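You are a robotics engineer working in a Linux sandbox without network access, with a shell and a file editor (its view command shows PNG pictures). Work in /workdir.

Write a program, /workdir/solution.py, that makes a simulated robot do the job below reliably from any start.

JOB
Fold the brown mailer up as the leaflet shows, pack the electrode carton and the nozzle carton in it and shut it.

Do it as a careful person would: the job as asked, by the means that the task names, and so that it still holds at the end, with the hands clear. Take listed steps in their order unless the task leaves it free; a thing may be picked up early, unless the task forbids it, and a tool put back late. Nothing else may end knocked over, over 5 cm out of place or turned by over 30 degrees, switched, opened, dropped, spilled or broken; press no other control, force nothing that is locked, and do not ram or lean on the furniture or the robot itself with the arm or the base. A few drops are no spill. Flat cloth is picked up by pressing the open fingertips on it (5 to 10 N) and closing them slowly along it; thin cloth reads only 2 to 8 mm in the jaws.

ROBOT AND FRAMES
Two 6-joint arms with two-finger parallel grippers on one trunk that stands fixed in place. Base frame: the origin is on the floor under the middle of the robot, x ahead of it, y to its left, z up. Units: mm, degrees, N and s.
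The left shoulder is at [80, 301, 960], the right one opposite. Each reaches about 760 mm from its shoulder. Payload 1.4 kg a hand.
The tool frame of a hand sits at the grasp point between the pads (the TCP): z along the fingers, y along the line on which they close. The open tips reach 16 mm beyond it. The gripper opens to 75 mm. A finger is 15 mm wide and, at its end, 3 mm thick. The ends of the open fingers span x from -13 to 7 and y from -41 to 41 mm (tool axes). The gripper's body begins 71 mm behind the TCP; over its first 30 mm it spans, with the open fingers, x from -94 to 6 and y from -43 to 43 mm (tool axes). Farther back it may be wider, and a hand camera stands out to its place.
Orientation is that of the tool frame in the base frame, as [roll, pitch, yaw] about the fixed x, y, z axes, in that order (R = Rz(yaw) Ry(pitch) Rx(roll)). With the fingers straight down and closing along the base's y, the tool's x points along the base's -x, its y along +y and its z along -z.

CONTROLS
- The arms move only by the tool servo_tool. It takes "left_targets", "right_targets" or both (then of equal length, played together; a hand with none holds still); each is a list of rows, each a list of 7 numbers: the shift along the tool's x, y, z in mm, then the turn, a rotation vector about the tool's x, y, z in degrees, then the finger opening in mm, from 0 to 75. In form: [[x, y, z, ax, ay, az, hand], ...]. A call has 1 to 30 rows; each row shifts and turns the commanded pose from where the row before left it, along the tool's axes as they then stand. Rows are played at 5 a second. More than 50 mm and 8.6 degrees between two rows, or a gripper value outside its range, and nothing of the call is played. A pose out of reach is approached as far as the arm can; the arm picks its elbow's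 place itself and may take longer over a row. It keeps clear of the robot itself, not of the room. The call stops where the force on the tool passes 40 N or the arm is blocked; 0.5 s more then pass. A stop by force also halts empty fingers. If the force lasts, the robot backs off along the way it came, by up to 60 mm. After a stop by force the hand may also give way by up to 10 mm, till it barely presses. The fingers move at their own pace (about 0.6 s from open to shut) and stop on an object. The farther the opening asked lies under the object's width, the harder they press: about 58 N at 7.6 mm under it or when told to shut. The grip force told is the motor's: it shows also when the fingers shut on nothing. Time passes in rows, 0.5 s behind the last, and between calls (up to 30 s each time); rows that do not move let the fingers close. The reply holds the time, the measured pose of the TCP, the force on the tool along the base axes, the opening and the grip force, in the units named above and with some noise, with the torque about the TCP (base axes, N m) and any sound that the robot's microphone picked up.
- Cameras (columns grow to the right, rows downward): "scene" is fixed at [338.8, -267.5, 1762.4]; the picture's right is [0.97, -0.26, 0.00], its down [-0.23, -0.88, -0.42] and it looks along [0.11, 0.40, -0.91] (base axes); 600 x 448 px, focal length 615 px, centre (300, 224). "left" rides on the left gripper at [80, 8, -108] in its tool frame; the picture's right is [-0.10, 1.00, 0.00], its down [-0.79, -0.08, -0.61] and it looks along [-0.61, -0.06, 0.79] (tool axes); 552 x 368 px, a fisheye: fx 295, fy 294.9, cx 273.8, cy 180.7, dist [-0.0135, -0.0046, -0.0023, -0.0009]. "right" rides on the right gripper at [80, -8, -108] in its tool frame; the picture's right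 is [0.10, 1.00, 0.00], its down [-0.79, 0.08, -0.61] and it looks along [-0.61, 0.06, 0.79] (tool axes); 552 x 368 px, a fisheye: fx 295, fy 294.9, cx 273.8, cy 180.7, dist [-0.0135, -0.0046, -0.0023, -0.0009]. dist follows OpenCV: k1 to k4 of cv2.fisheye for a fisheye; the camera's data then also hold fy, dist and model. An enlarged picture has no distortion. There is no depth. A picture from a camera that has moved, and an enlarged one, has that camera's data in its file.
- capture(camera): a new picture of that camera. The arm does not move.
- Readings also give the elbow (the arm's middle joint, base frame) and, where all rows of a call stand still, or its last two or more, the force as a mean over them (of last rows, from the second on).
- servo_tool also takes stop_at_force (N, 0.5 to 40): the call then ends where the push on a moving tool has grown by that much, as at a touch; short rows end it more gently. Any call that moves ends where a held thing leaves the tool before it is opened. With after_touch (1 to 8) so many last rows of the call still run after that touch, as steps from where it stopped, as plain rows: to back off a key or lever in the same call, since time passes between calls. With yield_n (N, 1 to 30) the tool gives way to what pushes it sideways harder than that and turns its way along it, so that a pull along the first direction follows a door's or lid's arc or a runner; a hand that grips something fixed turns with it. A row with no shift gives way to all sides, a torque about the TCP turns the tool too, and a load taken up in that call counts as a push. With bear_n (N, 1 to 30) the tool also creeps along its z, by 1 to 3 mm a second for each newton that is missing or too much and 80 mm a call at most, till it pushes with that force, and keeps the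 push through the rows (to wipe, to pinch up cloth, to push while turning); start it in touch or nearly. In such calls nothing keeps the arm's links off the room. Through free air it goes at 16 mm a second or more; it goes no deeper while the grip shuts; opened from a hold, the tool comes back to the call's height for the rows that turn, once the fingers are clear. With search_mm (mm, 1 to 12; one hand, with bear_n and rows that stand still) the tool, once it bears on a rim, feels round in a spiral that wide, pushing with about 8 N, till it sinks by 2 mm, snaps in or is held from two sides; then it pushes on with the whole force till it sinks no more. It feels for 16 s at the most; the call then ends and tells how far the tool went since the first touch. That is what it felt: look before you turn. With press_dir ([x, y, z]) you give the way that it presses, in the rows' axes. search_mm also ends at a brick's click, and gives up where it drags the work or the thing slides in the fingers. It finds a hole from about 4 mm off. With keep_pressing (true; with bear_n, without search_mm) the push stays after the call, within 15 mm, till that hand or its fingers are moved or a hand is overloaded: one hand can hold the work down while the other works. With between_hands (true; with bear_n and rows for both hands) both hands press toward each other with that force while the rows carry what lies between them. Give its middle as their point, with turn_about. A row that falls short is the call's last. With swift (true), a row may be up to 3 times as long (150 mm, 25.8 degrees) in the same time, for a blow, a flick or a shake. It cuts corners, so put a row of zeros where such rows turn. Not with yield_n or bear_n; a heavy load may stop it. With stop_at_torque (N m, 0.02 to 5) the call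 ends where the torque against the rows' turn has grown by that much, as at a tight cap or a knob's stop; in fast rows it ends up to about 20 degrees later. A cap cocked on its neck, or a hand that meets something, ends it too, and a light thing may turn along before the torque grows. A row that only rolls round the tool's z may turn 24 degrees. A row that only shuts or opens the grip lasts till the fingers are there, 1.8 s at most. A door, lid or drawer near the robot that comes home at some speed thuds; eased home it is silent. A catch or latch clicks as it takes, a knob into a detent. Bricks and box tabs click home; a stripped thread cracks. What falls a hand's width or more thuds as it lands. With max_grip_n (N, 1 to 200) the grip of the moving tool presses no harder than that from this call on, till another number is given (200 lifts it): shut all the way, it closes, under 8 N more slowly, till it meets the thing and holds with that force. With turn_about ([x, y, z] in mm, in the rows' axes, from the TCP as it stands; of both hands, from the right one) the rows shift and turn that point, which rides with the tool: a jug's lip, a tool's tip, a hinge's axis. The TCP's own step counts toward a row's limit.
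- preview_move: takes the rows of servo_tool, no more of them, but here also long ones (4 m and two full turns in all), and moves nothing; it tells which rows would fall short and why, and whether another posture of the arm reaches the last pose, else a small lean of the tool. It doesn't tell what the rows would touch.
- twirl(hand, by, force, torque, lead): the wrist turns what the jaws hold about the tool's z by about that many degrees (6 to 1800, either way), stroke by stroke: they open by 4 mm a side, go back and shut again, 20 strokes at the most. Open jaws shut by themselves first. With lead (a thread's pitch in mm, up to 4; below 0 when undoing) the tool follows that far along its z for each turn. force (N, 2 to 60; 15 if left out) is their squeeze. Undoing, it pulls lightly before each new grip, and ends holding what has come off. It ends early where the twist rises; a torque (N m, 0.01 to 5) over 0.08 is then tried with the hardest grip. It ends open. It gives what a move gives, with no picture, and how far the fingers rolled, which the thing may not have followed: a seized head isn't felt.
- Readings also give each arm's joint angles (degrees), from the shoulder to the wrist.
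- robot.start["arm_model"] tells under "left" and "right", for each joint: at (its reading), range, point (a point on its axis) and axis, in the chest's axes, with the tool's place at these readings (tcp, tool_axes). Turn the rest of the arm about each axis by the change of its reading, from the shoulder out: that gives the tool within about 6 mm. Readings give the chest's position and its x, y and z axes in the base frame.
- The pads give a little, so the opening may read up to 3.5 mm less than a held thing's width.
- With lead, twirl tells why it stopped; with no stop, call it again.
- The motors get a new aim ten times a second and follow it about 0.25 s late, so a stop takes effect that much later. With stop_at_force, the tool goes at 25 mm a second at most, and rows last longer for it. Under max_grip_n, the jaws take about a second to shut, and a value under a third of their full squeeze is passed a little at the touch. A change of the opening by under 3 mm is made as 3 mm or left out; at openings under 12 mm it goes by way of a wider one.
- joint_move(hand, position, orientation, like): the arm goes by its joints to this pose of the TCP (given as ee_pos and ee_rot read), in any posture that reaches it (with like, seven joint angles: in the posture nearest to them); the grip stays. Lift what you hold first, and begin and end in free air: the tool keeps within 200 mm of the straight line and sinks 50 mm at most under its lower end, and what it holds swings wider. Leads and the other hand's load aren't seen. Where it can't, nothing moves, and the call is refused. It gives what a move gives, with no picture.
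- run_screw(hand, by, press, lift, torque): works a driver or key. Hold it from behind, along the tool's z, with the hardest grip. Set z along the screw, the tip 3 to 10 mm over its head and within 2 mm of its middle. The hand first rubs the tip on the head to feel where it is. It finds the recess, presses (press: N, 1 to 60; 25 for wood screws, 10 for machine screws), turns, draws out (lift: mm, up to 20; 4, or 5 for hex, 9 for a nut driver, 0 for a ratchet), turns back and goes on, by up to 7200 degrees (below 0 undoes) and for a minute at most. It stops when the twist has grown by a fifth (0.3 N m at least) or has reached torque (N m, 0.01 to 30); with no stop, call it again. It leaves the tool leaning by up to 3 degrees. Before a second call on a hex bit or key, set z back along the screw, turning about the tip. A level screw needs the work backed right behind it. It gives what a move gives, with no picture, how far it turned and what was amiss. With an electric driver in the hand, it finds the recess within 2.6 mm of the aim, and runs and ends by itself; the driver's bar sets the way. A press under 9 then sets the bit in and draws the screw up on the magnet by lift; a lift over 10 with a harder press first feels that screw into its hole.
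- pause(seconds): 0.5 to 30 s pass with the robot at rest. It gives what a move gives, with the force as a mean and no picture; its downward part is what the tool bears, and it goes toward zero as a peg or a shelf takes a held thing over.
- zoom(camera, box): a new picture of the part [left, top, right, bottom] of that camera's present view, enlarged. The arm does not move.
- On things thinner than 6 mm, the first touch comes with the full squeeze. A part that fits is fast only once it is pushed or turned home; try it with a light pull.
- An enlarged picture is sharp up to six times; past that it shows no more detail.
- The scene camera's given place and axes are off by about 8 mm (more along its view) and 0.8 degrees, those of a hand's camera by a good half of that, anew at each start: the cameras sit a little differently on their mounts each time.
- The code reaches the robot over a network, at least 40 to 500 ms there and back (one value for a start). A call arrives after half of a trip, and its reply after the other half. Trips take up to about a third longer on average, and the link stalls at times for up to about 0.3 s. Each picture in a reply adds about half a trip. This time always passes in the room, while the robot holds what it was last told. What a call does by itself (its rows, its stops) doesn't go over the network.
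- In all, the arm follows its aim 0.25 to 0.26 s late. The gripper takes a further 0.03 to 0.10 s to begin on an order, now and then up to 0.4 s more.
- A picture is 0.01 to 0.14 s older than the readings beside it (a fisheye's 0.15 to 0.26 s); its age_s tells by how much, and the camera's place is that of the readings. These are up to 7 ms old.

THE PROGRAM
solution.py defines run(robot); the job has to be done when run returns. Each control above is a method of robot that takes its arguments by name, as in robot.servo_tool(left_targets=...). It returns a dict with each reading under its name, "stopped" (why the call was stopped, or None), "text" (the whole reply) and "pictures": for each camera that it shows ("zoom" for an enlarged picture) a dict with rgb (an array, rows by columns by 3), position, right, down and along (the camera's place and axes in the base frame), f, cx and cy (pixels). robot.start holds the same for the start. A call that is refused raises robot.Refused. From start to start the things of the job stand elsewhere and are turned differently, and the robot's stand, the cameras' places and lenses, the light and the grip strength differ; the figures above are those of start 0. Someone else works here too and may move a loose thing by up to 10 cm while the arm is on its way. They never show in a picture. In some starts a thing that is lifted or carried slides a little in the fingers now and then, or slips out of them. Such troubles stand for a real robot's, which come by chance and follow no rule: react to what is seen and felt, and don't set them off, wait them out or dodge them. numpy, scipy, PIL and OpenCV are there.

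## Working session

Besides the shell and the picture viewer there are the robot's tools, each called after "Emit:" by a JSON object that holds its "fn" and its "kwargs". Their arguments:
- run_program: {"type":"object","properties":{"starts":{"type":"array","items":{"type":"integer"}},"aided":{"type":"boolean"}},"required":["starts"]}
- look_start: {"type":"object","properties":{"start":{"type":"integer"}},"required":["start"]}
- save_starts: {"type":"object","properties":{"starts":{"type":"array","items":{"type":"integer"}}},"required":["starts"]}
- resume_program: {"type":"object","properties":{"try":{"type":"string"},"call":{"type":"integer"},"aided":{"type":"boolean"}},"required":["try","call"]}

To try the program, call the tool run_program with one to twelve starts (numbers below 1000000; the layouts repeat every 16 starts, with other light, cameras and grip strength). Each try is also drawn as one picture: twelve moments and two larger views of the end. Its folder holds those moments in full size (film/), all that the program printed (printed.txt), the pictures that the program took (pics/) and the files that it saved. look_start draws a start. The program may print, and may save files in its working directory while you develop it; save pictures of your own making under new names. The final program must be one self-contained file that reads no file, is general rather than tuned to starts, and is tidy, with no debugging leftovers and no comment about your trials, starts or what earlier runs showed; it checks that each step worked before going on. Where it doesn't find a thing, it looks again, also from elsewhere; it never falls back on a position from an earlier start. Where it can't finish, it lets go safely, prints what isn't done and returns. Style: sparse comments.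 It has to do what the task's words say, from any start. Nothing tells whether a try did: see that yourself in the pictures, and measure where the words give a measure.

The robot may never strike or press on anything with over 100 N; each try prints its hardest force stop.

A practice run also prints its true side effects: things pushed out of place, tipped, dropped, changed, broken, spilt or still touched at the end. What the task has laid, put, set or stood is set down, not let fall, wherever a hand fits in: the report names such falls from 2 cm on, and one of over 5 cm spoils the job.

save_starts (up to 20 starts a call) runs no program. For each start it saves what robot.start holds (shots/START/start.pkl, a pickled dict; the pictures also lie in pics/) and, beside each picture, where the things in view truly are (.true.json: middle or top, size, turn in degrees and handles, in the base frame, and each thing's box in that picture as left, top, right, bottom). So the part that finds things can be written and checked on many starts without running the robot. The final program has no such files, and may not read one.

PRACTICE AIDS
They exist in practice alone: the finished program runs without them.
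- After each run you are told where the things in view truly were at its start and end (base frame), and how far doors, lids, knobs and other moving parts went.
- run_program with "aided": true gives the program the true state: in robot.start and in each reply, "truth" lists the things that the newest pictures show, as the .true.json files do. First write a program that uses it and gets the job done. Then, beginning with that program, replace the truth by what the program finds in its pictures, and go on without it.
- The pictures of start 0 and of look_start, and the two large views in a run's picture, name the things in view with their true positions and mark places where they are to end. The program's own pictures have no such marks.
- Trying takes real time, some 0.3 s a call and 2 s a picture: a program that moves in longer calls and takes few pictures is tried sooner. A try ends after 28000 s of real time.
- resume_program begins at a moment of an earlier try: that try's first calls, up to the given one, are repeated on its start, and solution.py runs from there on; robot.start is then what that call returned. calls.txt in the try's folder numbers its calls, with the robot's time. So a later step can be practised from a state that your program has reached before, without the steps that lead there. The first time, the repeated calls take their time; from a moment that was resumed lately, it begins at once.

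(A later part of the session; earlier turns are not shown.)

```bash
cd /workdir; sed -n 1,300p src/fold.py
```

```text
from bench import *

LOCKED = {'outer': 90, 'top': 82, 'inner': 98, 'front ear': 89, 'back ear': 89}

# Rolling a side flap: its rise and curl, the fingertip's place on it, the hand's lean and tilt, the fingers' spread, their push.
CURL = np.array([(3, 22, 38, 54, 5, 0, 0), (15, 25, 32, 58, 10, 0, 0), (40, 26, 32, 58, 20, 0, 0.5), (68, 28, 32, 45, 26, 0, 1),
                 (88, 50, 32, 22, 28, 0, 1.5), (90, 60, 33, 20, 28, 1.6, 1.5), (90, 90, 36, 20, 28, 1.35, 1),
                 (90, 110, 38, 18, 28, 1, 2), (90, 135, 42, 8, 26, 1, 2)])


def spring(length, angle):
    """The moment (N mm) of a crease of this length that is bent this far for the first time."""
    return 1.5 * length * np.radians(0.46 * angle + 3)


class Folder(Bench):
    """The steps of the leaflet."""

    home = None

    def lift_edge(self, hand, hinge, out, camera, length, top, lean, follow, push, tilt=0):
        """One pad comes down on the table, bears on a flat flap's edge and takes it up by friction."""
        rig, grip = self.rig, 7.3 / sin(lean)
        pad = (0.5, np.sign(slanted(out, 0, camera)[:, 1] @ out) * grip / 2, TIP)

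        def at(angle, gap, push, press):
            along = cos(angle) * out + sin(angle) * UP
            return self.way(slanted(out, lean - follow * angle, camera, tilt), np.r_[hinge, 0.5] + (length + gap) * along,
                            grip, pad, -push * along - press * UP)

        self.approach(hand, at(0, 7, 0, 0))
        rig.move(hand, [at(0, 7, 0, -8), at(0, 7, 0, 6)], step=10, hold=1); self.show('down', hand, pad)
        press = 6 + np.clip(8 - rig.force(hand)[2], -5, 6)
        rig.move(hand, [at(0, 7, 0, press), at(0, 0, 14, press)], step=7, hold=1); self.show('edge', hand, pad)
        rise = [at(a, 0, np.interp(a, (0, 8), (14, push)), 0) for a in np.linspace(0, top, 19)[1:]]
        rig.move(hand, [at(0, 0, 14, press - 5)] + rise, step=20, hold=3); self.show('up', hand, pad)
        rig.move(hand, [at(0.8 * top, 0, 6, 0), at(0.5 * top, 0, 2, 0), at(0.45 * top, 12, 0, 0)], step=12); self.show('off', hand, pad)

    def raise_edge(self, hand, names, point, *args):
        """Lifts a flap's edge till it stays high enough for fingertips to pass under. names: its panels, inner first."""
        for attempt in range(7):
            height = apply(panel_frames(np.eye(4), self.folds)[names[-1]], (*point, 0))[2]
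            print('edge at', round(height, 1))
            if height >= 9:
                return
            self.lift_edge(hand, *args)
            self.folds[names[0]] = max(self.folds.get(names[0], 0), 4)
            self.look([hand], moved=2.5, loose={name: 12 if len(names) == 1 else 6 for name in names}, least=0.5)
        raise Trouble(f'the {names[-1]} flap does not come up')

    def raise_front(self, lean, follow):
        self.raise_edge('right', ('front',), (25, -111), (25, -51.5), -Y, -X, 59.5, 42, lean, follow, 16)

    def loosen_front(self):
        self.hold_down('left', (22, 28), slanted(Y, 50, -X), -5 * Y)
        self.raise_front(6, 0.7)
        self.let_go('left', (0, 25, 50))

    def push_wall(self, hand, name, out, lead):
        """Shut fingertips lift a wall from behind, crease it nearly flat and let it come back upright."""
        rig = self.rig

        def at(angle, gap=0.0, load=1.0):
            axes = slanted(out, np.interp(angle, (25, 40, 90, 140, 170), lead), -X)
            return self.behind(name, {name: angle}, (18, out[1] * 98.5), axes, gap, load * spring(170, angle) / 47)

        rig.move(hand, [at(a) for a in range(34, 163, 8)], step=9, hold=2); self.show('top', hand); self.show('top', OTHER[hand])
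        rig.robot.pause(seconds=6)
        rig.move(hand, [at(a, load=max(0, a - 100) / 65) for a in range(160, 89, -10)] + [at(88, 8, 0)], step=12); self.show('off', hand)
        self.folds.update({name: 94, f'left {name} ear': -40, f'right {name} ear': -40})
        self.let_go(hand, 25 * out + 15 * UP)

    def back_wall(self):
        rig, (left, right) = self.rig, HANDS
        self.hold_down(right, (18, -22), slanted(-Y, 50, -X))
        self.raise_edge(left, ('back', 'lid', 'tuck'), (18, 262), (18, 51.5), Y, -X, 210.7, 35, 6, 0.8, 9)

        def under(y, z, lean):
            return self.way(slanted(Y, lean, -X), (18, 51.5 + y, z), 0)

        self.approach(left, under(224, 3, 52), back=(0, 5, 12))
        rig.move(left, [under(224, 3, 52), under(194, 4, 52)], step=12); self.show('in', left)
        rig.move(left, [under(186, 35, 62), under(170, 75, 72), under(143, 110, 74)], step=12); self.show('lift', left)
        rig.move(left, [under(128, 88, 74), under(88, 52, 73)], step=12, hold=1); self.show('half', left)
        rig.move(left, [under(102 * cos(a), 102 * sin(a), 70) for a in range(40, 91, 10)], step=12, hold=3); self.show('arc', left)
        rig.move(left, [under(102 * cos(a), 102 * sin(a), 70) for a in range(80, 39, -10)] + [under(50, 20, 70)], step=16); self.show('deep', left)

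        self.push_wall(left, 'back', Y, (70, 70, 55, 40, 25))
        self.let_go(right, (0, -20, 50))
        self.folds.update(lid=-2, tuck=0)
        self.park(left)
        self.look([right])

    def front_wall(self):
        rig, (left, right) = self.rig, HANDS
        axes, upright = slanted(-Y, 54, -X), slanted(-Y, 1, -X, 16)
        self.approach(right, self.way(slanted(-Y, 16, -X), (25, -175, 30), 0))
        self.approach(left, self.way(upright, (18, -25, 5), 0))
        self.hold_down(left, (18, 20), upright, -5 * Y, 19)
        self.folds['back'] = 85
        self.raise_front(16, 0)
        self.approach(right, self.way(axes, (18, -122, 3), 0), back=(0, -5, 12))
        rig.move(right, [self.way(axes, (18, -122, 3), 0), self.way(axes, (18, -96, 4), 0)], step=9, hold=1); self.show('in', right)
        self.push_wall(right, 'front', -Y, (56, 58, 56, 58, 61))
        self.let_go(left, (0, -15, 70))
        self.park(right)
        self.look([left])

    def carry(self, hand, poses):
        """Takes the mailer by its front wall through these poses."""
        rig, angle = self.rig, self.folds['front']
        wall = panel_frames(np.eye(4), self.folds)['front']

        def ease(axes, point):
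            held = inv(self.pose) @ self.way(axes, point, 0).pose
            return min(rig.ease({hand: Way(frame(None, 30 * UP) @ pose @ held, 0)}) for pose in [self.pose] + poses)

        axes, point = max(((slanted(-Y, 84 - angle, -X, tilt), apply(wall, (x, -89, CARD / 2)))
                           for tilt in (0, 10, 20) for x in (-25, -45, -62)), key=lambda option: ease(*option))
        print('carry', point, ease(axes, point))
        self.approach(hand, self.way(axes, point, 34), back=-38 * axes[:, 2])
        rig.move(hand, [self.way(axes, point, 34)], hold=1)
        rig.move(hand, [self.way(axes, point, 0)], hold=2, max_grip_n=30); self.show('pinch', hand)
        held = inv(self.pose) @ rig.pose(hand)
        rig.move(hand, [Way(frame(None, 3 * UP) @ pose @ held, 0) for pose in [self.pose] + poses], step=15, turn=5); self.show('carried', hand)
        rig.move(hand, [Way(poses[-1] @ held, 0)], hold=1)
        rig.settle({hand: Way(poses[-1] @ held, 0)}, (1, 1, 0))
        self.pose = planar(*(rig.pose(hand) @ inv(held))[:2, 3], yaw_of(rig.pose(hand) @ inv(held)))
        rig.move(hand, [Way(self.pose @ held, 30)], hold=2, max_grip_n=200); self.show('set', hand)
        self.let_go(hand, -45 * axes[:, 2])

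    def recentre(self):
        """Once it has its long walls, the mailer is kept with its lid away from the robot, where the hands reach both ends."""
        for _ in range(3):
            off = inv(self.home) @ self.pose
            if np.linalg.norm(off[:2, 3]) < 16 and abs(yaw_of(off)) < 6:
                return
            self.withdraw()
            self.carry('left', [between(self.pose, self.home, 0.5), self.home])
            self.look(['left'], BOX_SIGHT, moved=8)
        raise Trouble('the mailer cannot be brought into place')

    def turn_round(self):
        low = self.fixtures[(self.fixtures[:, 2] == TABLE) & (abs(self.fixtures[:, 1]) < 170), 0]
        self.home = planar(np.clip(low.min(initial=900) - 170, 385, 395), 0, -90)
        self.recentre()

    def hold_floor(self, s):
        """The hand opposite to the end s bears on the floor."""
        self.hold_down(END[-s], (-40 * s, -5), stance(205, 28, 195, s))

    def release_floor(self, s):
        self.let_go(END[-s], (-30 * s, 0, 70))
        self.park(END[-s])

    def ear(self, s, wall):
        rig, hand, name = self.rig, END[s], f'{END[s]} {wall} ear'
        first, last, y = {'back': ((-15, 52, -120), (-40, 52, -135), 1), 'front': ((0, 35, -130), (20, 35, -145), -1)}[wall]

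        def at(angle, gap=0.0, load=1.0, height=None):
            axes = stance(*(first + np.subtract(last, first) * angle / 135), s)
            height = height or np.interp(angle, (-20, 30, 85, 148), (20, 32, 34, 11))
            return self.behind(name, {name: angle, wall: np.interp(angle, (0, 90), (self.folds[wall], 90))},
                               (120 * s, (51.5 + height) * y), axes, gap, load * spring(54, max(0, angle)) / 35)

        self.hold_floor(s)
        begin = int(self.folds.get(name, 0))
        gap = 12 - 0.2 * min(0, begin)
        self.approach(hand, at(begin, gap, 0), back=(30 * s, 0, 12))
        rig.move(hand, [at(begin, gap, 0)] + [at(a) for a in range(begin, 147, 12)] + [at(148)], step=10, hold=15); self.show('top', hand)
        rig.move(hand, [at(a, 0, max(0, a - 85) / 60, 10) for a in range(145, 80, -15)] + [at(78, 8, 0, 12)], step=12); self.show('off', hand)
        self.folds.update({name: 85, wall: 83})
        self.let_go(hand, (25 * s, 0, 15))
        if (s, wall) == (1, 'front'):
            self.release_floor(s)
        self.look([hand], moved=3)

    def square_up(self, s):
        """Sets the back wall upright: while it leans out, its ear stands too high for the side flap to curl over it."""
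        def at(gap, push=0.0):
            return self.behind('back', {'back': 90}, (60 * s, 96), stance(12, 60, 265, s), gap, push)

        self.approach(END[s], at(18), back=(15 * s, 3, 10))
        self.rig.move(END[s], [at(18), at(0, 4)], step=8, hold=3); self.show('square', END[s])
        self.rig.move(END[s], [at(14)]); self.show('squared', END[s])
        self.folds['back'] = 89
        self.let_go(END[s], (30 * s, 5, 20))

    def side(self, s):
        """One fingertip lifts the side flap and curls it over the ears while the other keeps its outer wall up."""
        hand = END[s]
        panels = [f'{hand} {name}' for name in ('outer', 'top', 'inner')]
        self.hold_floor(s)
        if self.folds['back'] < 88:
            self.square_up(s)
        if self.folds.get(panels[1], 0) + self.folds.get(panels[2], 0) > 55:
            self.roll_again(s)
        else:
            self.raise_edge(hand, panels, (212 * s, -28), (88.3 * s, -28), s * X, -Y, 123.4, 34, 7, 0, 11, 16)
            axes = slanted(s * X, 54, -Y, 5)
            self.approach(hand, self.way(axes, (222 * s, -8, 3), 0), back=(5 * s, 0, 12))
            self.rig.move(hand, [self.way(axes, (222 * s, -8, 3), 0), self.way(axes, (195 * s, -8, 4), 0)], step=9); self.show('in', hand)
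            self.roll(s, CURL)
        self.lock(s)
        self.park(hand)
        self.release_floor(s)
        self.look([END[-s]], BOX_SIGHT)

    def roll(self, s, keys):
        rig, hand, out = self.rig, END[s], s * X
        outer, top, inner = (f'{hand} {name}' for name in ('outer', 'top', 'inner'))
        first = np.sign(slanted(out, 0, -Y)[:, 1] @ -out)

        def at(rise, curl, far, lean, tilt, spread, push):
            panel = panel_frames(np.eye(4), {outer: rise, top: curl / 2, inner: curl / 2})[inner]
            tip = apply(panel, (s * (154 + far), -8, -1))
            grip = spread * max(0, 90 - s * tip[0]) / cos(lean)
            force = -push * out - 2 * sin(min(curl, 90)) * UP
            return self.way(slanted(out, lean, -Y, tilt), tip, grip, (0.5, first * (grip / 2 + 2 * (curl < 60)), TIP - 1), force)

        rig.move(hand, [at(*(a + (b - a) * f)) for a, b in zip(keys, keys[1:]) for f in np.linspace(0, 1, 6)[1:]], step=15); self.show('rolled', hand)

    def roll_again(self, s):
        """Brings a side flap that has sprung back, but is curled, between the fingers and over the ears again."""
        hand, outer = END[s], f'{END[s]} outer'
        first = np.sign(slanted(s * X, 0, -Y)[:, 1] @ (s * X))

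        def at(rise, gap=0.0):
            lean, tilt, grip = (np.interp(rise, (10, 50, 90), values) for values in ((58, 52, 25), (10, 20, 28), (75, 72, 62)))
            tip = apply(panel_frames(np.eye(4), {outer: rise})[outer], (138 * s, -8, -1 - gap))
            return self.way(slanted(s * X, lean, -Y, tilt), np.maximum(tip, (-999, -999, 3)), grip, (0.5, first * grip / 2, TIP - 1), -sin(rise) * 2 * s * X)

        rise = self.folds[outer]
        self.approach(hand, at(rise, 9), back=(35 * s, 0, 18))
        self.rig.move(hand, [at(rise, 9)] + [at(a) for a in np.linspace(rise, 90, 8)], step=10, hold=1); self.show('raised', hand)
        self.roll(s, CURL[-3:])

    def lock(self, s):
        """Pinches the double wall shut and slides down it, which drags the inner wall along till its tab clicks."""
        rig, hand = self.rig, END[s]

        def at(x, z, grip, press=0.0):
            return self.way(slanted(s * X, np.interp(x, (72, 82), (5, 0)), -Y, 24), (x * s, -5, z), grip, force=-press * UP)

        rig.move(hand, [at(72, 12, 40), at(77, 12, 28)], step=6, hold=1); self.show('deep', hand)
        rig.move(hand, [at(80, 13, 24), at(82, 13, 20), at(83, 14, 16), at(84, 14, 12.5)], step=4)
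        for top in (14, 32, 32):
            if top > 14:
                rig.move(hand, [at(85, 6, 0)] + [at(85, 6, 12)] * 2 + [at(84, top, 12)], step=8); self.show('again', hand)
            rig.move(hand, [at(84, top, 0)], hold=6, max_grip_n=7); self.show('touch', hand)
            rig.move(hand, [at(84, top, 0)], hold=3, max_grip_n=22); self.show('pinch', hand)
            z, step = top, 1
            while step >= 1 and z > 4 and not rig.clicks and rig.width(hand) > 7.4 and self.where(hand)[2] > 4.6:
                z -= step
                rig.move(hand, [at(85, z, 0, 20)], step=2.5, hold=1); self.show('press', hand)
                step = min(4, (33 - np.linalg.norm(rig.force(hand))) / 2.5)
            if rig.clicks or rig.width(hand) < 7.4:
                break
        self.folds.update({f'{hand} {name}': angle for name, angle in LOCKED.items()}, front=89, back=89)
        rig.move(hand, [at(85, self.where(hand)[2] + 3, rig.arms[hand].grip, 2)], step=5, hold=1)
        rig.move(hand, [at(85, self.where(hand)[2] + 1, 26)], hold=2, max_grip_n=200); self.show('open', hand)
        self.let_go(hand, (0, -28, 66)); self.show('away', hand)

    def press_ridge(self, s):
        """If the double wall's tab has not clicked, the fingertips, set across the wall's top, press it home."""
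        rig, hand, axes = self.rig, END[s], slanted(-Y, 12, s * X)

        def at(z, press=0.0):
            return self.way(axes, (82.5 * s, -8, z), 0, force=-press * UP)

        if not rig.clicks:
            self.park()
            self.approach(hand, at(68), back=(0, 0, 12))
            rig.move(hand, [at(68)], hold=1)
            extra = rig.settle({hand: at(68)}, within=1.5)[hand]; self.show('over', hand)
            for press in (8, 14, 20):
                if not rig.clicks:
                    rig.move(hand, [at(61, press).shifted(extra)], step=4, hold=4); self.show('ridge', hand)
            self.let_go(hand); self.show('off', hand)
            self.look([END[-s]], BOX_SIGHT)
        rig.clicks = 0

    def put_in(self, name, y, height, lean, clear=0.0):
        """Sets a carton down lengthwise on the mailer's floor."""
        rig, (_, (_, width), hand) = self.rig, CARTONS[name]
        held = frame(slanted(X, 0, -SIDE[hand] * X, 10), (0, 0, height)) @ frame(None, -np.array(TIPS))
        start, _ = self.pick(name, [held])
        before = self.pose
        self.look(moved=12, least=0.5)
        if np.linalg.norm(before[:3, 3] - self.pose[:3, 3]) < 6:
            self.pose = before
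        goal = self.pose @ frame(rot(X, lean), (0, y, CARD + clear + width / 2 * abs(sin(lean))))

        def over(pose, z, grip, press=0.0):
            return Way(frame(None, z * UP) @ pose @ held, grip, -press * UP)

        far = apply(inv(self.pose), start[:3, 3])[0]
        near = np.sign(far) * 195
        passes = [(max(far, near, key=abs), 0, 25), (near, 0, 25), (0.9 * near, 0, 78), (0, y / 3, 78)]
        self.bear(name, [over(start, 22, 0)] + [over(self.pose @ frame(rot(X, lean), at), 0, 0) for at in passes], step=30, turn=8); self.show('over', hand)
```

```bash
cd /workdir; sed -n 300,559p src/fold.py; cat dev/lab.py
```

```text
        self.bear(name, [over(start, 22, 0)] + [over(self.pose @ frame(rot(X, lean), at), 0, 0) for at in passes], step=30, turn=8); self.show('over', hand)
        self.bear(name, [over(goal, 20, 0)])
        extra = rig.settle({hand: over(goal, 20, 0)}, within=1.5)[hand]; self.show('in', hand)
        goal = frame(None, extra) @ goal
        rig.move(hand, [over(goal, 0, 0, 0 if clear else 2)], step=8, hold=1); self.show('put', hand)
        rig.move(hand, [over(goal, 0, width + 5)], hold=2, max_grip_n=200); self.show('open', hand)
        rig.move(hand, [Way(goal @ held @ frame(None, (0, 0, -z)), grip) for z, grip in ((22, width + 5), (30, 0))], step=8, hold=2); self.show('up', hand)

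    def nudge(self, hand):
        """The fingers spread between the back wall and the carton, which so moves toward the front."""
        axes = slanted(-Y, 20, -SIDE[hand] * X, 10)
        spread = [(36 - g / 4.5, 10 + g / 8, g) for g in range(12, 37, 4)]
        path = [(26, 38, 0), (36, 11, 0), (36, 10, 0), *spread, spread[-1], spread[-1]]
        if self.where(hand)[2] > 60:
            self.approach(hand, self.way(axes, (0, 10, 55), 0))
        self.rig.move(hand, [self.way(axes, (0, y, z), grip) for y, z, grip in path], step=8); self.show('nudged', hand)
        self.rig.move(hand, [self.way(axes, (0, y, z), 20) for y, z in ((27, 15), (27, 16), (27, 17), (0, 85))], step=14)

    def shove(self, out, near):
        """Astride a wall, the fingers slide down it and spread, which moves a carton off that wall."""
        s = int(out[0] or np.sign(near[0]))
        spot, shut, thick, camera = ((84 * s, np.clip(near[1], -20, 20)), 0, 9, -Y) if out[0] else ((22 * s, -51.5), 3, 3, s * X)

        def at(z, gap):
            return self.way(slanted(out, 0, camera, np.interp(spot[1], (-5, 20), (22, 37))), (*spot, z), thick + gap if gap else shut)

        self.park()
        self.approach(END[s], at(45, 20), back=(0, 0, 30))
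        self.rig.move(END[s], [at(45, 20), at(40, 0)], hold=6, max_grip_n=4); self.show('astride', END[s])
        self.rig.move(END[s], [at(11, 0)], step=6, hold=1); self.show('wedge', END[s])
        self.rig.move(END[s], [at(11, gap) for gap in (9, 12, 16)], hold=2, max_grip_n=200); self.show('shoved', END[s])
        self.rig.move(END[s], [at(11, 10), at(85, 10)])

    def contents(self, hand):
        """The cartons that show through the mailer's mouth: points on each, and how sure their places are."""
        views, found = self.look([hand], TOP_SIGHT).views, {}
        mouth = apply(self.pose, shell(-79, 79, -50, 50, 60, 60, 25))
        for view in views:
            within = cv2.fillConvexPoly(0 * view.open, cv2.convexHull(view.project(mouth).round().astype(np.int32)), 1)
            for image in (view.open, *view.colours.values()):
                image *= within
        for name, (colour, size, _) in CARTONS.items():
            pose, score = max((find_carton(view, colour, size, apply(self.pose, CARD * UP), 60) for view in views), key=lambda f: f[1])
            self.show_found(name, [(pose, score)])
            if score > 0.3:
                found[name] = carton_points(name, inv(self.pose) @ pose), score
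        return found

    def pack(self, name):
        """Puts a carton in, clear of where the next one, the wings and the tuck flap come down."""
        hand = CARTONS[name][2]
        if name in self.cartons or name not in self.contents(hand):
            self.park()
            if name not in self.ready:
                self.set_aside(name)
            self.ready.remove(name)
            if name == 'electrode':
                self.put_in(name, 3, 6, 11)
                self.nudge(hand)
            else:
                self.put_in(name, 26, 9, 16, 8)
                self.let_go(hand, (0, -25, 60))
        for _ in range(3):
            found = self.contents(hand)
            if name not in found:
                raise Trouble(f'the {name} carton is not in the mailer')
            points = np.concatenate([np.zeros((1, 3))] + [points for points, score in found.values() if score > 0.6])
            out, limit = max(((-Y, 44), (X, 69), (-X, 69)), key=lambda wall: (points @ wall[0]).max() - wall[1])
            if (points @ out).max() > limit:
                self.shove(out, points[points @ out > (points @ out).max() - 5].mean(0))
            elif name == 'electrode' and points[:, 1].max() > 7:
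                self.nudge(hand)
            else:
                return

    def on_tuck(self, s, lid, tuck, grip=0.0, force=None):
        """The hand at the end s pinches the tuck flap from its free edge."""
        panel = panel_frames(np.eye(4), {**self.folds, 'lid': lid, 'tuck': tuck})['tuck']
        axes = panel[:3, :3] @ aim(-cos(33) * Y - sin(33) * s * X, s * X)
        return self.way(axes, apply(panel, (32 * s, 226, CARD / 2)), grip, force=force)

    def wing(self, s):
        rig, hand, holder, name = self.rig, END[s], END[-s], f'{END[s]} wing'
        lid = self.folds['lid']
        upright = max(self.folds['tuck'], 90 - self.folds['back'] - lid)
        self.park()
        self.approach(holder, self.on_tuck(-s, lid, upright, 36), back=(-25 * s, 0, 45))
        rig.move(holder, [self.on_tuck(-s, lid, upright, 36)], hold=1)
        rig.move(holder, [self.on_tuck(-s, lid, upright, 0)], hold=3, max_grip_n=200); self.show('pinch', holder)
        rig.move(holder, [self.on_tuck(-s, 12, 0, 0, -9 * UP)], step=6, hold=1); self.show('hold', holder)
        self.folds.update(lid=12, tuck=0)

        def at(angle, gap=0.0, load=1.0):
            axes = stance(*np.add((2, 58, -70), np.multiply((-32, 10, -40), angle / 150)), s)
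            return self.behind(name, {name: angle}, (110 * s, 170), axes, gap, load * spring(91, max(60, angle)) / 33)

        def both(ways):
            return {hand: ways, holder: [self.on_tuck(-s, 12, 0, 0, -9 * UP - way.force @ self.pose[:3, :3] * 0.7) for way in ways]}

        self.approach(hand, at(0, 12, 0), back=(30 * s, 5, 10))
        rig.together(both([at(0, 12, 0)] + [at(a) for a in range(0, 61, 12)]), step=10); self.show('60', hand)
        rig.together(both([at(a) for a in range(72, 145, 12)] + [at(148)]), step=10, hold=4); self.show('top', hand); self.show('top', holder)
        rig.robot.pause(seconds=6)
        rig.together(both([at(a, 0, max(0, a - 85) / 60) for a in range(145, 80, -15)] + [at(75, 10, 0)]), step=12); self.show('off', hand)
        self.folds[name] = 91
        self.let_go(hand, (25 * s, 0, 10))

    def drop_tuck(self, s, lid, tuck):
        hand = END[s]
        self.rig.move(hand, [self.on_tuck(s, lid, tuck)], step=5)
        self.rig.move(hand, [self.on_tuck(s, lid, tuck, 34)], hold=2); self.show('open', hand)
        self.folds.update(lid=lid, tuck=tuck)
        self.let_go(hand, -55 * (inv(self.pose) @ self.rig.pose(hand))[:3, 2])

    def bend_tuck(self, s):
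        """One hand holds the front wall while the other, which has the tuck flap, turns it over."""
        rig, hand, holder = self.rig, END[s], END[-s]
        axes = slanted(-Y, 0, -s * X, 48)

        def wall(grip, force=0 * UP):
            return self.way(axes, (-41 * s, -52, 44), grip, force=force)

        rig.move(hand, [self.on_tuck(s, 0, 0, 0, -4 * UP)], step=6)
        self.folds['lid'] = 0
        self.approach(holder, wall(28), back=(-22 * s, 0, 26))
        rig.move(holder, [wall(28)], hold=1)
        rig.move(holder, [wall(0)], hold=3, max_grip_n=200)
        rig.move(holder, [wall(0, -8 * UP - 1.5 * Y)], step=5); self.show('wall', holder)
        for lid, tuck in ((-8, 30), (-16, 60), (-23, 85), (-27, 102)):
            rig.move(hand, [self.on_tuck(s, lid, tuck, 0, 2.5 * Y - 3 * UP)], step=10, turn=4, hold=1); self.show('bend', hand)
        rig.move(hand, [self.on_tuck(s, -12, 75), self.on_tuck(s, -4, 60)], step=10, turn=4); self.show('back', hand)
        rig.move(holder, [wall(0), wall(28)], hold=2)
        self.let_go(holder, (-35 * s, -5, 32))
        self.park(holder)
        self.drop_tuck(s, 8, 54)
        self.folds.update(lid=3, tuck=51)

    def close(self, s):
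        """One hand backs the mailer. The other, astride the tuck flap's crease, curls the flap and leads it inside."""
        rig, hand, backer = self.rig, END[s], END[-s]
        lid, rest, ahead = self.folds['lid'], 53, np.zeros(3)

        def pad(side, lean, point, grip, force):
            axes = slanted(-Y, lean, s * X, 32)
            return self.way(axes, point, grip, (0.5, side * np.sign(axes[1, 1]) * grip / 2, TIP - 1), force)

        def at(lid, tuck, gap=0.0):
            panels = panel_frames(np.eye(4), {'back': 90, 'lid': lid, 'tuck': tuck})
            flap = panels['tuck']
            front = apply(flap, (0, 241, -gap))
            across = apply(panels['lid'], (0, 178, np.interp(lid, (44, 51), (-3, 0)))) - front
            lean = max(np.degrees(np.arcsin(unit(across)[2])), np.interp(lid, (0, 44), (8, -5)))
            load = np.clip((tuck - rest) / (102 - rest), 0, 1) * spring(146, max(tuck, 102)) / 31
            drag = np.interp(lid, (44, 60), (1, 3)) - load * (0.31 + cos(tuck))
            return pad(-1, lean, front + ahead, np.linalg.norm(across), (load * flap[:3, 2] + drag * flap[:3, 1]) * (not gap))

        def down(lid, lean, grip, press):
            panel = panel_frames(np.eye(4), {'back': 90, 'lid': lid})['lid']
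            return pad(1, lean, apply(panel, (0, 178, -3)), grip, -press * UP)

        def backing(way, gap=0.0):
            push = max(0, way.force @ self.pose[:3, 1])
            return self.behind('back', {'back': 90}, (0, 94), stance(168, 60, 275, s), gap, push)

        def both(ways, gap=0.0):
            return {hand: ways, backer: [backing(way, gap) for way in ways]}

        entered = lid > 65
        first = down(lid - 8, 16, 75, 0) if entered else at(lid, rest, 8)
        self.park()
        self.approach(backer, backing(first, 12), back=(-15 * s, 3, 10))
        self.approach(hand, first, back=(0, 0, 15))
        extra = rig.follow(both([first], 3), step=8)
        if not entered:
            extra = rig.follow(both([at(a, rest + 4) for a in np.linspace(lid, 44, 9)]), extra, step=8); self.show('half', hand); self.show('half', backer)
            for tuck in (72, 88, 102, 114):
                extra = rig.follow(both([at(44, tuck - 7), at(44, tuck)]), extra, step=5); self.show('curl', hand)
            self.folds.update(lid=49, tuck=108)
            pose = self.pose
            self.look(HANDS, loose={'lid': 6, 'tuck': 10}, least=0.4)
            self.pose = pose
            if self.folds['lid'] < 38:
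                raise Trouble('the lid does not come down')
            ahead += np.clip((111 - self.folds['tuck']) / 2.2, -4, 7) * np.array([0, 0.9, -0.4])
            early = np.clip(self.folds['lid'] - 52, 0, 8)
            for lid, tuck in ((52, 114), (60, 113), (66, 111), (67, 110)):
                extra = rig.follow(both([at(lid - early, tuck)]), extra, step=5); self.show('enter', hand)
            extra = rig.follow(both([down(68, 24, 52, 3), down(70, 18, 66, 4), down(74, 18, 75, 4)]), extra, step=4); self.show('free', hand)
        extra = rig.follow(both([down(82, 16, 75, 6)], 2), extra, step=4); self.show('down', hand)
        extra = rig.follow(both([down(90, 16, 75, 9)], 4), extra, step=4); self.show('down', hand)
        extra = rig.follow(both([down(90, 16, 75, 14)], 12), extra, step=4); self.show('down', hand)
        self.folds.update(lid=91, tuck=88)
        self.let_go(backer, (-30 * s, 10, 25)); self.show('off', hand)
        self.let_go(hand, (0, -10, 55)); self.show('off', hand)
        self.look([hand], END_SIGHT)

    def first_wing(self):
        self.wing(1)
        self.drop_tuck(-1, 5, 0)
        self.look(['right'], BOX_SIGHT)

    def wing_and_tuck(self):
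        self.wing(-1)
        self.park('left')
        self.bend_tuck(1)
        self.look(['right'], BOX_SIGHT)

    def steps(self):
        """What is to be done, the folds that it leaves, and how."""
        return [('finding the mailer', {}, self.get_bearings),
                *((f'moving the {name} carton aside', {}, self.set_aside, name) for name in CARTONS),
                ('laying the mailer out', {}, self.lay_out),
                ('lifting the front flap', {}, self.loosen_front),
                ('the back wall', {'back': 94}, self.back_wall),
                ('the front wall', {'front': 94}, self.front_wall),
                ('turning the mailer', {}, self.turn_round),
                *((f'the {END[s]} {wall} ear', {f'{END[s]} {wall} ear': 85}, self.ear, s, wall) for s in (1, -1) for wall in ('back', 'front')),
                *(step for s in (-1, 1) for step in (
                    (f'the {END[s]} side wall', {f'{END[s]} {name}': angle for name, angle in LOCKED.items()}, self.side, s),
                    (f'the {END[s]} tab', {}, self.press_ridge, s))),
                *((f'packing the {name} carton', {}, self.pack, name) for name in CARTONS),
                ('the right wing', {'right wing': 91}, self.first_wing),
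                ('the left wing and the tuck flap', {'left wing': 91, 'tuck': 51}, self.wing_and_tuck),
                ('shutting the lid', {'lid': 91, 'tuck': 88}, self.close, 1)]

    def achieve(self, folds, step, *args):
        """Repeats a step, with a fresh look in between, till it has gone through and the pictures show its folds."""
        def made():
            return all(self.folds[name] > angle - 10 for name, angle in folds.items())

        for _ in range(4):
            try:
                if self.home is not None and self.folds['lid'] < 20:
                    self.recentre()
                step(*args)
                if made():
                    return
                trouble = Trouble('the card has sprung back')
            except (Trouble, ValueError) as error:
                trouble = error
            print(f'Looking again: {trouble}.')
            self.folds.update(folds)
            self.withdraw() if self.edge is None else self.regain()
            if folds and made():
                return
        raise trouble


def run(robot):
    folder = Folder(Rig(robot))
    steps = folder.steps()
    try:
        while steps:
            folder.achieve(*steps[0][1:])
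            del steps[0]
        print('The mailer is folded, packed and shut.')
    except (Trouble, ValueError) as trouble:
        print(f'Giving up: {trouble}. Not done:', ', '.join(step[0] for step in steps) + '.')
    with contextlib.suppress(Trouble):
        folder.withdraw()
import sys,pickle,os,glob,traceback,time
sys.path.insert(0,'/workdir/src')
from fold import *
np.set_printoptions(precision=1,suppress=True,linewidth=170)
def tname(n): return n[13:].replace(' wall top',' top').replace(' wall','').replace('lid wing','wing').replace('tuck flap','tuck').replace('lid tuck','tuck').replace('lid flap','tuck')
def angles(T): return {tname(t['name']):round(t['now'],1) for t in T if 'now' in t}
def thing(T,name): return next((t for t in T if t['name']==name),None)
PIV={'front':(0,-51.5),'back':(0,51.5),'left outer':(-88.2,0),'right outer':(88.2,0)}
def true_pose(T):
    m=thing(T,'brown mailer')
    if not m: return None
    A=[(0,0)]; B=[m['centre'][:2]]
    for t in T:
        if 'pivot' in t and tname(t['name']) in PIV: A.append(PIV[tname(t['name'])]); B.append(t['pivot'][:2])
    A,B=np.array(A,float),np.array(B,float); a,b=A-A.mean(0),B-B.mean(0); w=60**2
    yaw=np.degrees(np.arctan2((a[:,0]*b[:,1]-a[:,1]*b[:,0]).sum()+w*sin(m['yaw']),(a*b).sum()+w*cos(m['yaw'])))
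    return planar(*(B.mean(0)-rot(UP,yaw)[:2,:2]@A.mean(0)),yaw)
def ab(k): return k.replace('left ','L').replace('right ','R').replace('front ear','fe').replace('back ear','be')
def lean(r): return {k:v for k,v in r.items() if k!='pictures'}
class Count:
    def __init__(s,robot,n=0): s.r=robot; s.n=n; s.start=robot.start; s.Refused=robot.Refused; s.truth={}
    def __getattr__(s,k):
        f=getattr(s.r,k)
        def g(**a):
            r=f(**a); s.n+=1; J=s.__dict__.get('J')
            if k not in('capture','zoom'): s.truth={}
            s.truth.update({t['name']:t for t in r.get('truth',[])})
            if J is not None and type(s.r).__name__!='Fake':
                with open('states.pkl','ab') as fh: pickle.dump(J.state(lean(r if 'left_ee_pos' in r else J.rig.last)),fh)
            return r
        return g
class Lab(Folder):
    G=np.eye(4); abort=[]
    def state(s,last): return dict(arms=s.rig.arms,pose=s.pose,folds=s.folds,n=s.rig.robot.n,checked=s.checked,home=s.home,seen=s.seen,last=last,x=s.eyes.x,casts=s.eyes.casts,cartons=s.cartons,G=s.G,edge=s.edge,foot=s.fixtures[s.fixtures[:,2]==TABLE].astype('i2'))
    def T(s): return list(s.rig.robot.truth.values())
    def show(s,tag,h,off=TIPS):
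        r=s.rig.last; T=r.get('truth',[]); m=thing(T,'brown mailer'); a=angles(T)
        ch={ab(k):v for k,v in a.items() if abs(v-s.seen.get(k,0))>.9}; s.seen.update({k:v for k,v in a.items() if ab(k) in ch})
        P=''
        if m: d=inv(s.pose)@s.G@true_pose(T); P='%d,%d/%d/%d'%(*d[:2,3].round(),round(yaw_of(d)),m['tilt'])
        extra=[f'{k}={v}' for k,v in r.items() if 'sound' in k or 'heard' in k or 'click' in k]
        print(s.rig.robot.n,tag,h[0],s.where(h,off).round().astype(int),(s.rig.force(h)@s.pose[:3,:3]).round().astype(int),'g%.1f/%d'%(s.rig.width(h),s.rig.squeeze(h)),P if P!=s.seen.get('P') else '',' '.join(f'{k}={v}' for k,v in ch.items()),*extra); s.seen['P']=P
        key=sys._getframe(1).f_code.co_name+':'+tag
        if key+'/'+h[0] in s.abort: key+='/'+h[0]
        if key in s.abort: s.abort.remove(key); raise Trouble('ABORT '+key)
        if 'drop:'+tag in s.abort and key.startswith('put_in'): s.abort.remove('drop:'+tag); s.rig.move(h,[Way(s.rig.pose(h),60)],hold=3)
    def put_in(s,name,y,*a):
        if name=='electrode' and 'x' in s.abort:
            s.abort.remove('x'); pick=s.pick
            def off(n,holds):
                p,h=pick(n,[h@frame(None,(13,0,0)) for h in holds]); return p@frame(None,(13,0,0)),h
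            s.pick=off; Folder.put_in(s,name,y,*a); del s.pick
        else: Folder.put_in(s,name,y,*a)
    def nudge(s,h):
        if 'nonudge' in s.abort: s.abort.remove('nonudge'); return s.let_go(h,(0,-10,60))
        if 'far' not in s.abort: return Folder.nudge(s,h)
        s.abort.remove('far'); way=s.way; s.way=lambda ax,p,g,*a,**k: way(ax,np.add(p,(0,-3*(g>30),0)),g+7*(g>30),*a,**k); Folder.nudge(s,h); del s.way
    def dump(s,name,d):
        with open(name+'.pkl','ab') as fh: pickle.dump(d,fh)
    def survey(s,sights):
        v=Folder.survey(s,sights); s.eyes.take('scene'); P=true_pose(s.T())
        if P is not None: s.G=s.pose@inv(P)
        print(s.rig.robot.n,'SURVEY',len(v),len(s.eyes.sights),s.pose[:2,3],round(yaw_of(s.pose),1),'t',s.rig.last['t']); pickle.dump(dict(sights=s.eyes.sights,tips=s.eyes.tips,blanks=s.eyes.blanks,x=s.eyes.x),open('eyes.pkl','wb'))
        return v
    def views(s,*a):
        v=Folder.views(s,*a); s.kept=[(w.shot.picture,w.pose,w.shot.camera(s.eyes.errors(w.shot.name))[2],np.packbits(w.open>0),s.eyes.casts[w.shot.name],w.shot.name) for w in v]; return v
    def look(s,hands=(),sight=None,moved=4.0,loose=(),least=.6):
        before=s.pose,dict(s.folds); checked=dict(s.checked); tag=sys._getframe(1).f_code.co_name; import bench
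        def spy(*a): s.fit=fit_mailer(*a); return s.fit
        bench.fit_mailer=spy; s.fit=None
        try: return Folder.look(s,hands,sight,moved,loose,least)
        finally:
            if s.fit:
                fit=s.fit; T=s.T(); P=true_pose(T); A=angles(T); pose,F=fit.state(); txt=''
                s.dump('looks',dict(n=s.rig.robot.n,tag=tag,views=s.kept,before=before,checked=checked,loose=dict(loose),moved=moved,pose=None if P is None else s.G@P,folds=A,T=T,G=s.G))
                if P is not None: d=inv(s.G@P)@pose; txt='err %.1f,%.1f/%.1f'%(*d[:2,3],yaw_of(d))
                for k,v in A.items():
                    e=F.get(k,0)-v; b=s.folds.get(k,0)-v
                    if abs(e)>6 or abs(b)>6 or k in loose or abs(before[1].get(k,0)-checked.get(k,0))>25: txt+=f' {ab(k)}={v:.0f}'+(f'({e:+.0f})' if abs(e)>2 else '')
                print(s.rig.robot.n,'LOOK',tag,len(fit.views),'sup %.2f/%d'%(fit.support(),fit.met.sum()),txt,'t',round(s.rig.last['t']))
    def show_found(s,name,found):
        t=thing(s.T(),name+' carton'); c=apply(inv(s.pose)@s.G,t['centre']) if t else np.zeros(3)
        if found[0][1]>.3 or abs(c[0])<80 and t: print('INSIDE',name,c.round(),t and (round(wrap(t['yaw']-yaw_of(s.pose),180)),t['tilt']),*['%s %.2f'%(((inv(s.pose)@p)[:2,3]-c[:2]).round(),sc) for p,sc in found])
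    def spot_carton(s,name,view,*a):
        ok=Folder.spot_carton(s,name,view,*a); t=thing(s.T(),name+' carton'); txt=''
        if ok and t: d=inv(s.G@planar(*t['centre'][:2],t['yaw']))@s.cartons[name]; txt='%.1f,%.1f/%.0f'%(*d[:2,3],wrap(yaw_of(d),180))
        print(s.rig.robot.n,'SPOT',name,view.shot.name,ok,txt); return ok
    def drag(s,path,holds):
        print('DRAG',[(p[:2,3].round().tolist(),round(yaw_of(p))) for p in (path[0],path[-1])],[h[0].tolist() for h in holds.values()]); Folder.drag(s,path,holds)
    def cartons_now(s):
        for n in CARTONS:
            t=thing(s.T(),n+' carton')
            if t: print('CARTON',n,apply(inv(s.pose)@s.G,t['centre']),round(wrap(t['yaw']-yaw_of(s.pose),180)),t['tilt'])
def begin(robot,state=None,cls=Lab):
    robot=Count(robot,0)
    if state:
        fh=open(glob.glob(f'/workdir/runs/{state[0]:03d}_start{state[1]}')[0]+'/states.pkl','rb')
        while True:
            d=pickle.load(fh)
            if d['n']==state[2]: break
        first=pickle.load(open(glob.glob(f'/workdir/runs/{state[0]:03d}_start{state[1]}')[0]+'/first.pkl','rb')); robot.start={**d['last'],'pictures':first}
    pickle.dump(robot.start['pictures'],open('first.pkl','wb'))
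    J=cls(Rig(robot)); J.seen={}
    if state:
        J.rig.arms=d['arms']; J.pose=d['pose']; J.folds=d['folds']; robot.n=d['n']; J.seen=d['seen']; J.eyes.x=d['x']; J.eyes.casts=d['casts']; J.cartons=d['cartons']; J.G=d['G']; J.checked=d.get('checked',dict(d['folds'])); J.home=d.get('home'); J.ready=set(d['cartons']); J.edge=d['edge']
        J.fixtures=np.concatenate([d['foot']+np.array((0.25*z,0,z)) for z in range(0,251,25)])
        if d['last']['stopped']:
            for h in HANDS: J.rig.resync(h)
        if type(robot.r).__name__=='Fake': robot.r.place(J)
    robot.J=J
    if type(robot.r).__name__=='Fake': robot.r.J=J
    return J

def which(robot,runs):
    '''The (run, start, call) whose state robot.start is.'''
    for run,st,n in runs:
        fh=open(f'/workdir/runs/{run:03d}_start{st}/states.pkl','rb')
        while True:
            d=pickle.load(fh)
            if d['n']==n: break
        if abs(d['last']['t']-robot.start['t'])<1.5 and np.allclose(d['last']['left_ee_pos'],robot.start['left_ee_pos'],atol=3) and np.allclose(d['last']['right_ee_pos'],robot.start['right_ee_pos'],atol=3): return run,st,n
    raise Exception('no state')
def start_number(robot):
    M={0: [453, 150], 1: [435, -82], 2: [494, 38], 3: [460, 28], 4: [472, 30], 5: [306, 29], 6: [417, -25], 7: [483, 33], 8: [318, 148], 9: [399, -125], 10: [491, 46], 11: [367, -92], 12: [420, 16], 13: [407, 25], 14: [374, 60], 15: [372, -27]}; m=thing(robot.start.get('truth',[]),'brown mailer')
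    return m and min(M,key=lambda k: np.hypot(*np.subtract(M[k],m['centre'][:2])))
def attempt(robot,steps=slice(None),state=None,abort={}):
    out=sys.stdout; sys.stdout=open('log.txt','w',buffering=1); J=begin(robot,state); done='done'
    J.abort=list(abort.get(start_number(robot),())); print('ABORTS',J.abort)
    try:
        if callable(steps): steps(J)
        else:
            for k,(what,*step) in list(enumerate(J.steps()))[steps]:
                print('==',k,what,J.rig.robot.n); J.achieve(*step)
            J.withdraw()
    except Exception as e:
        print(traceback.format_exc()); done=traceback.format_exc().strip().split('\n')[-1]
    sys.stdout=out; print(done,J.rig.robot.n,round(J.rig.last['t']),*[l for l in open('log.txt').read().split('\n') if l.startswith('Looking')])
    if state: print(open('log.txt').read()[-3500:])
```

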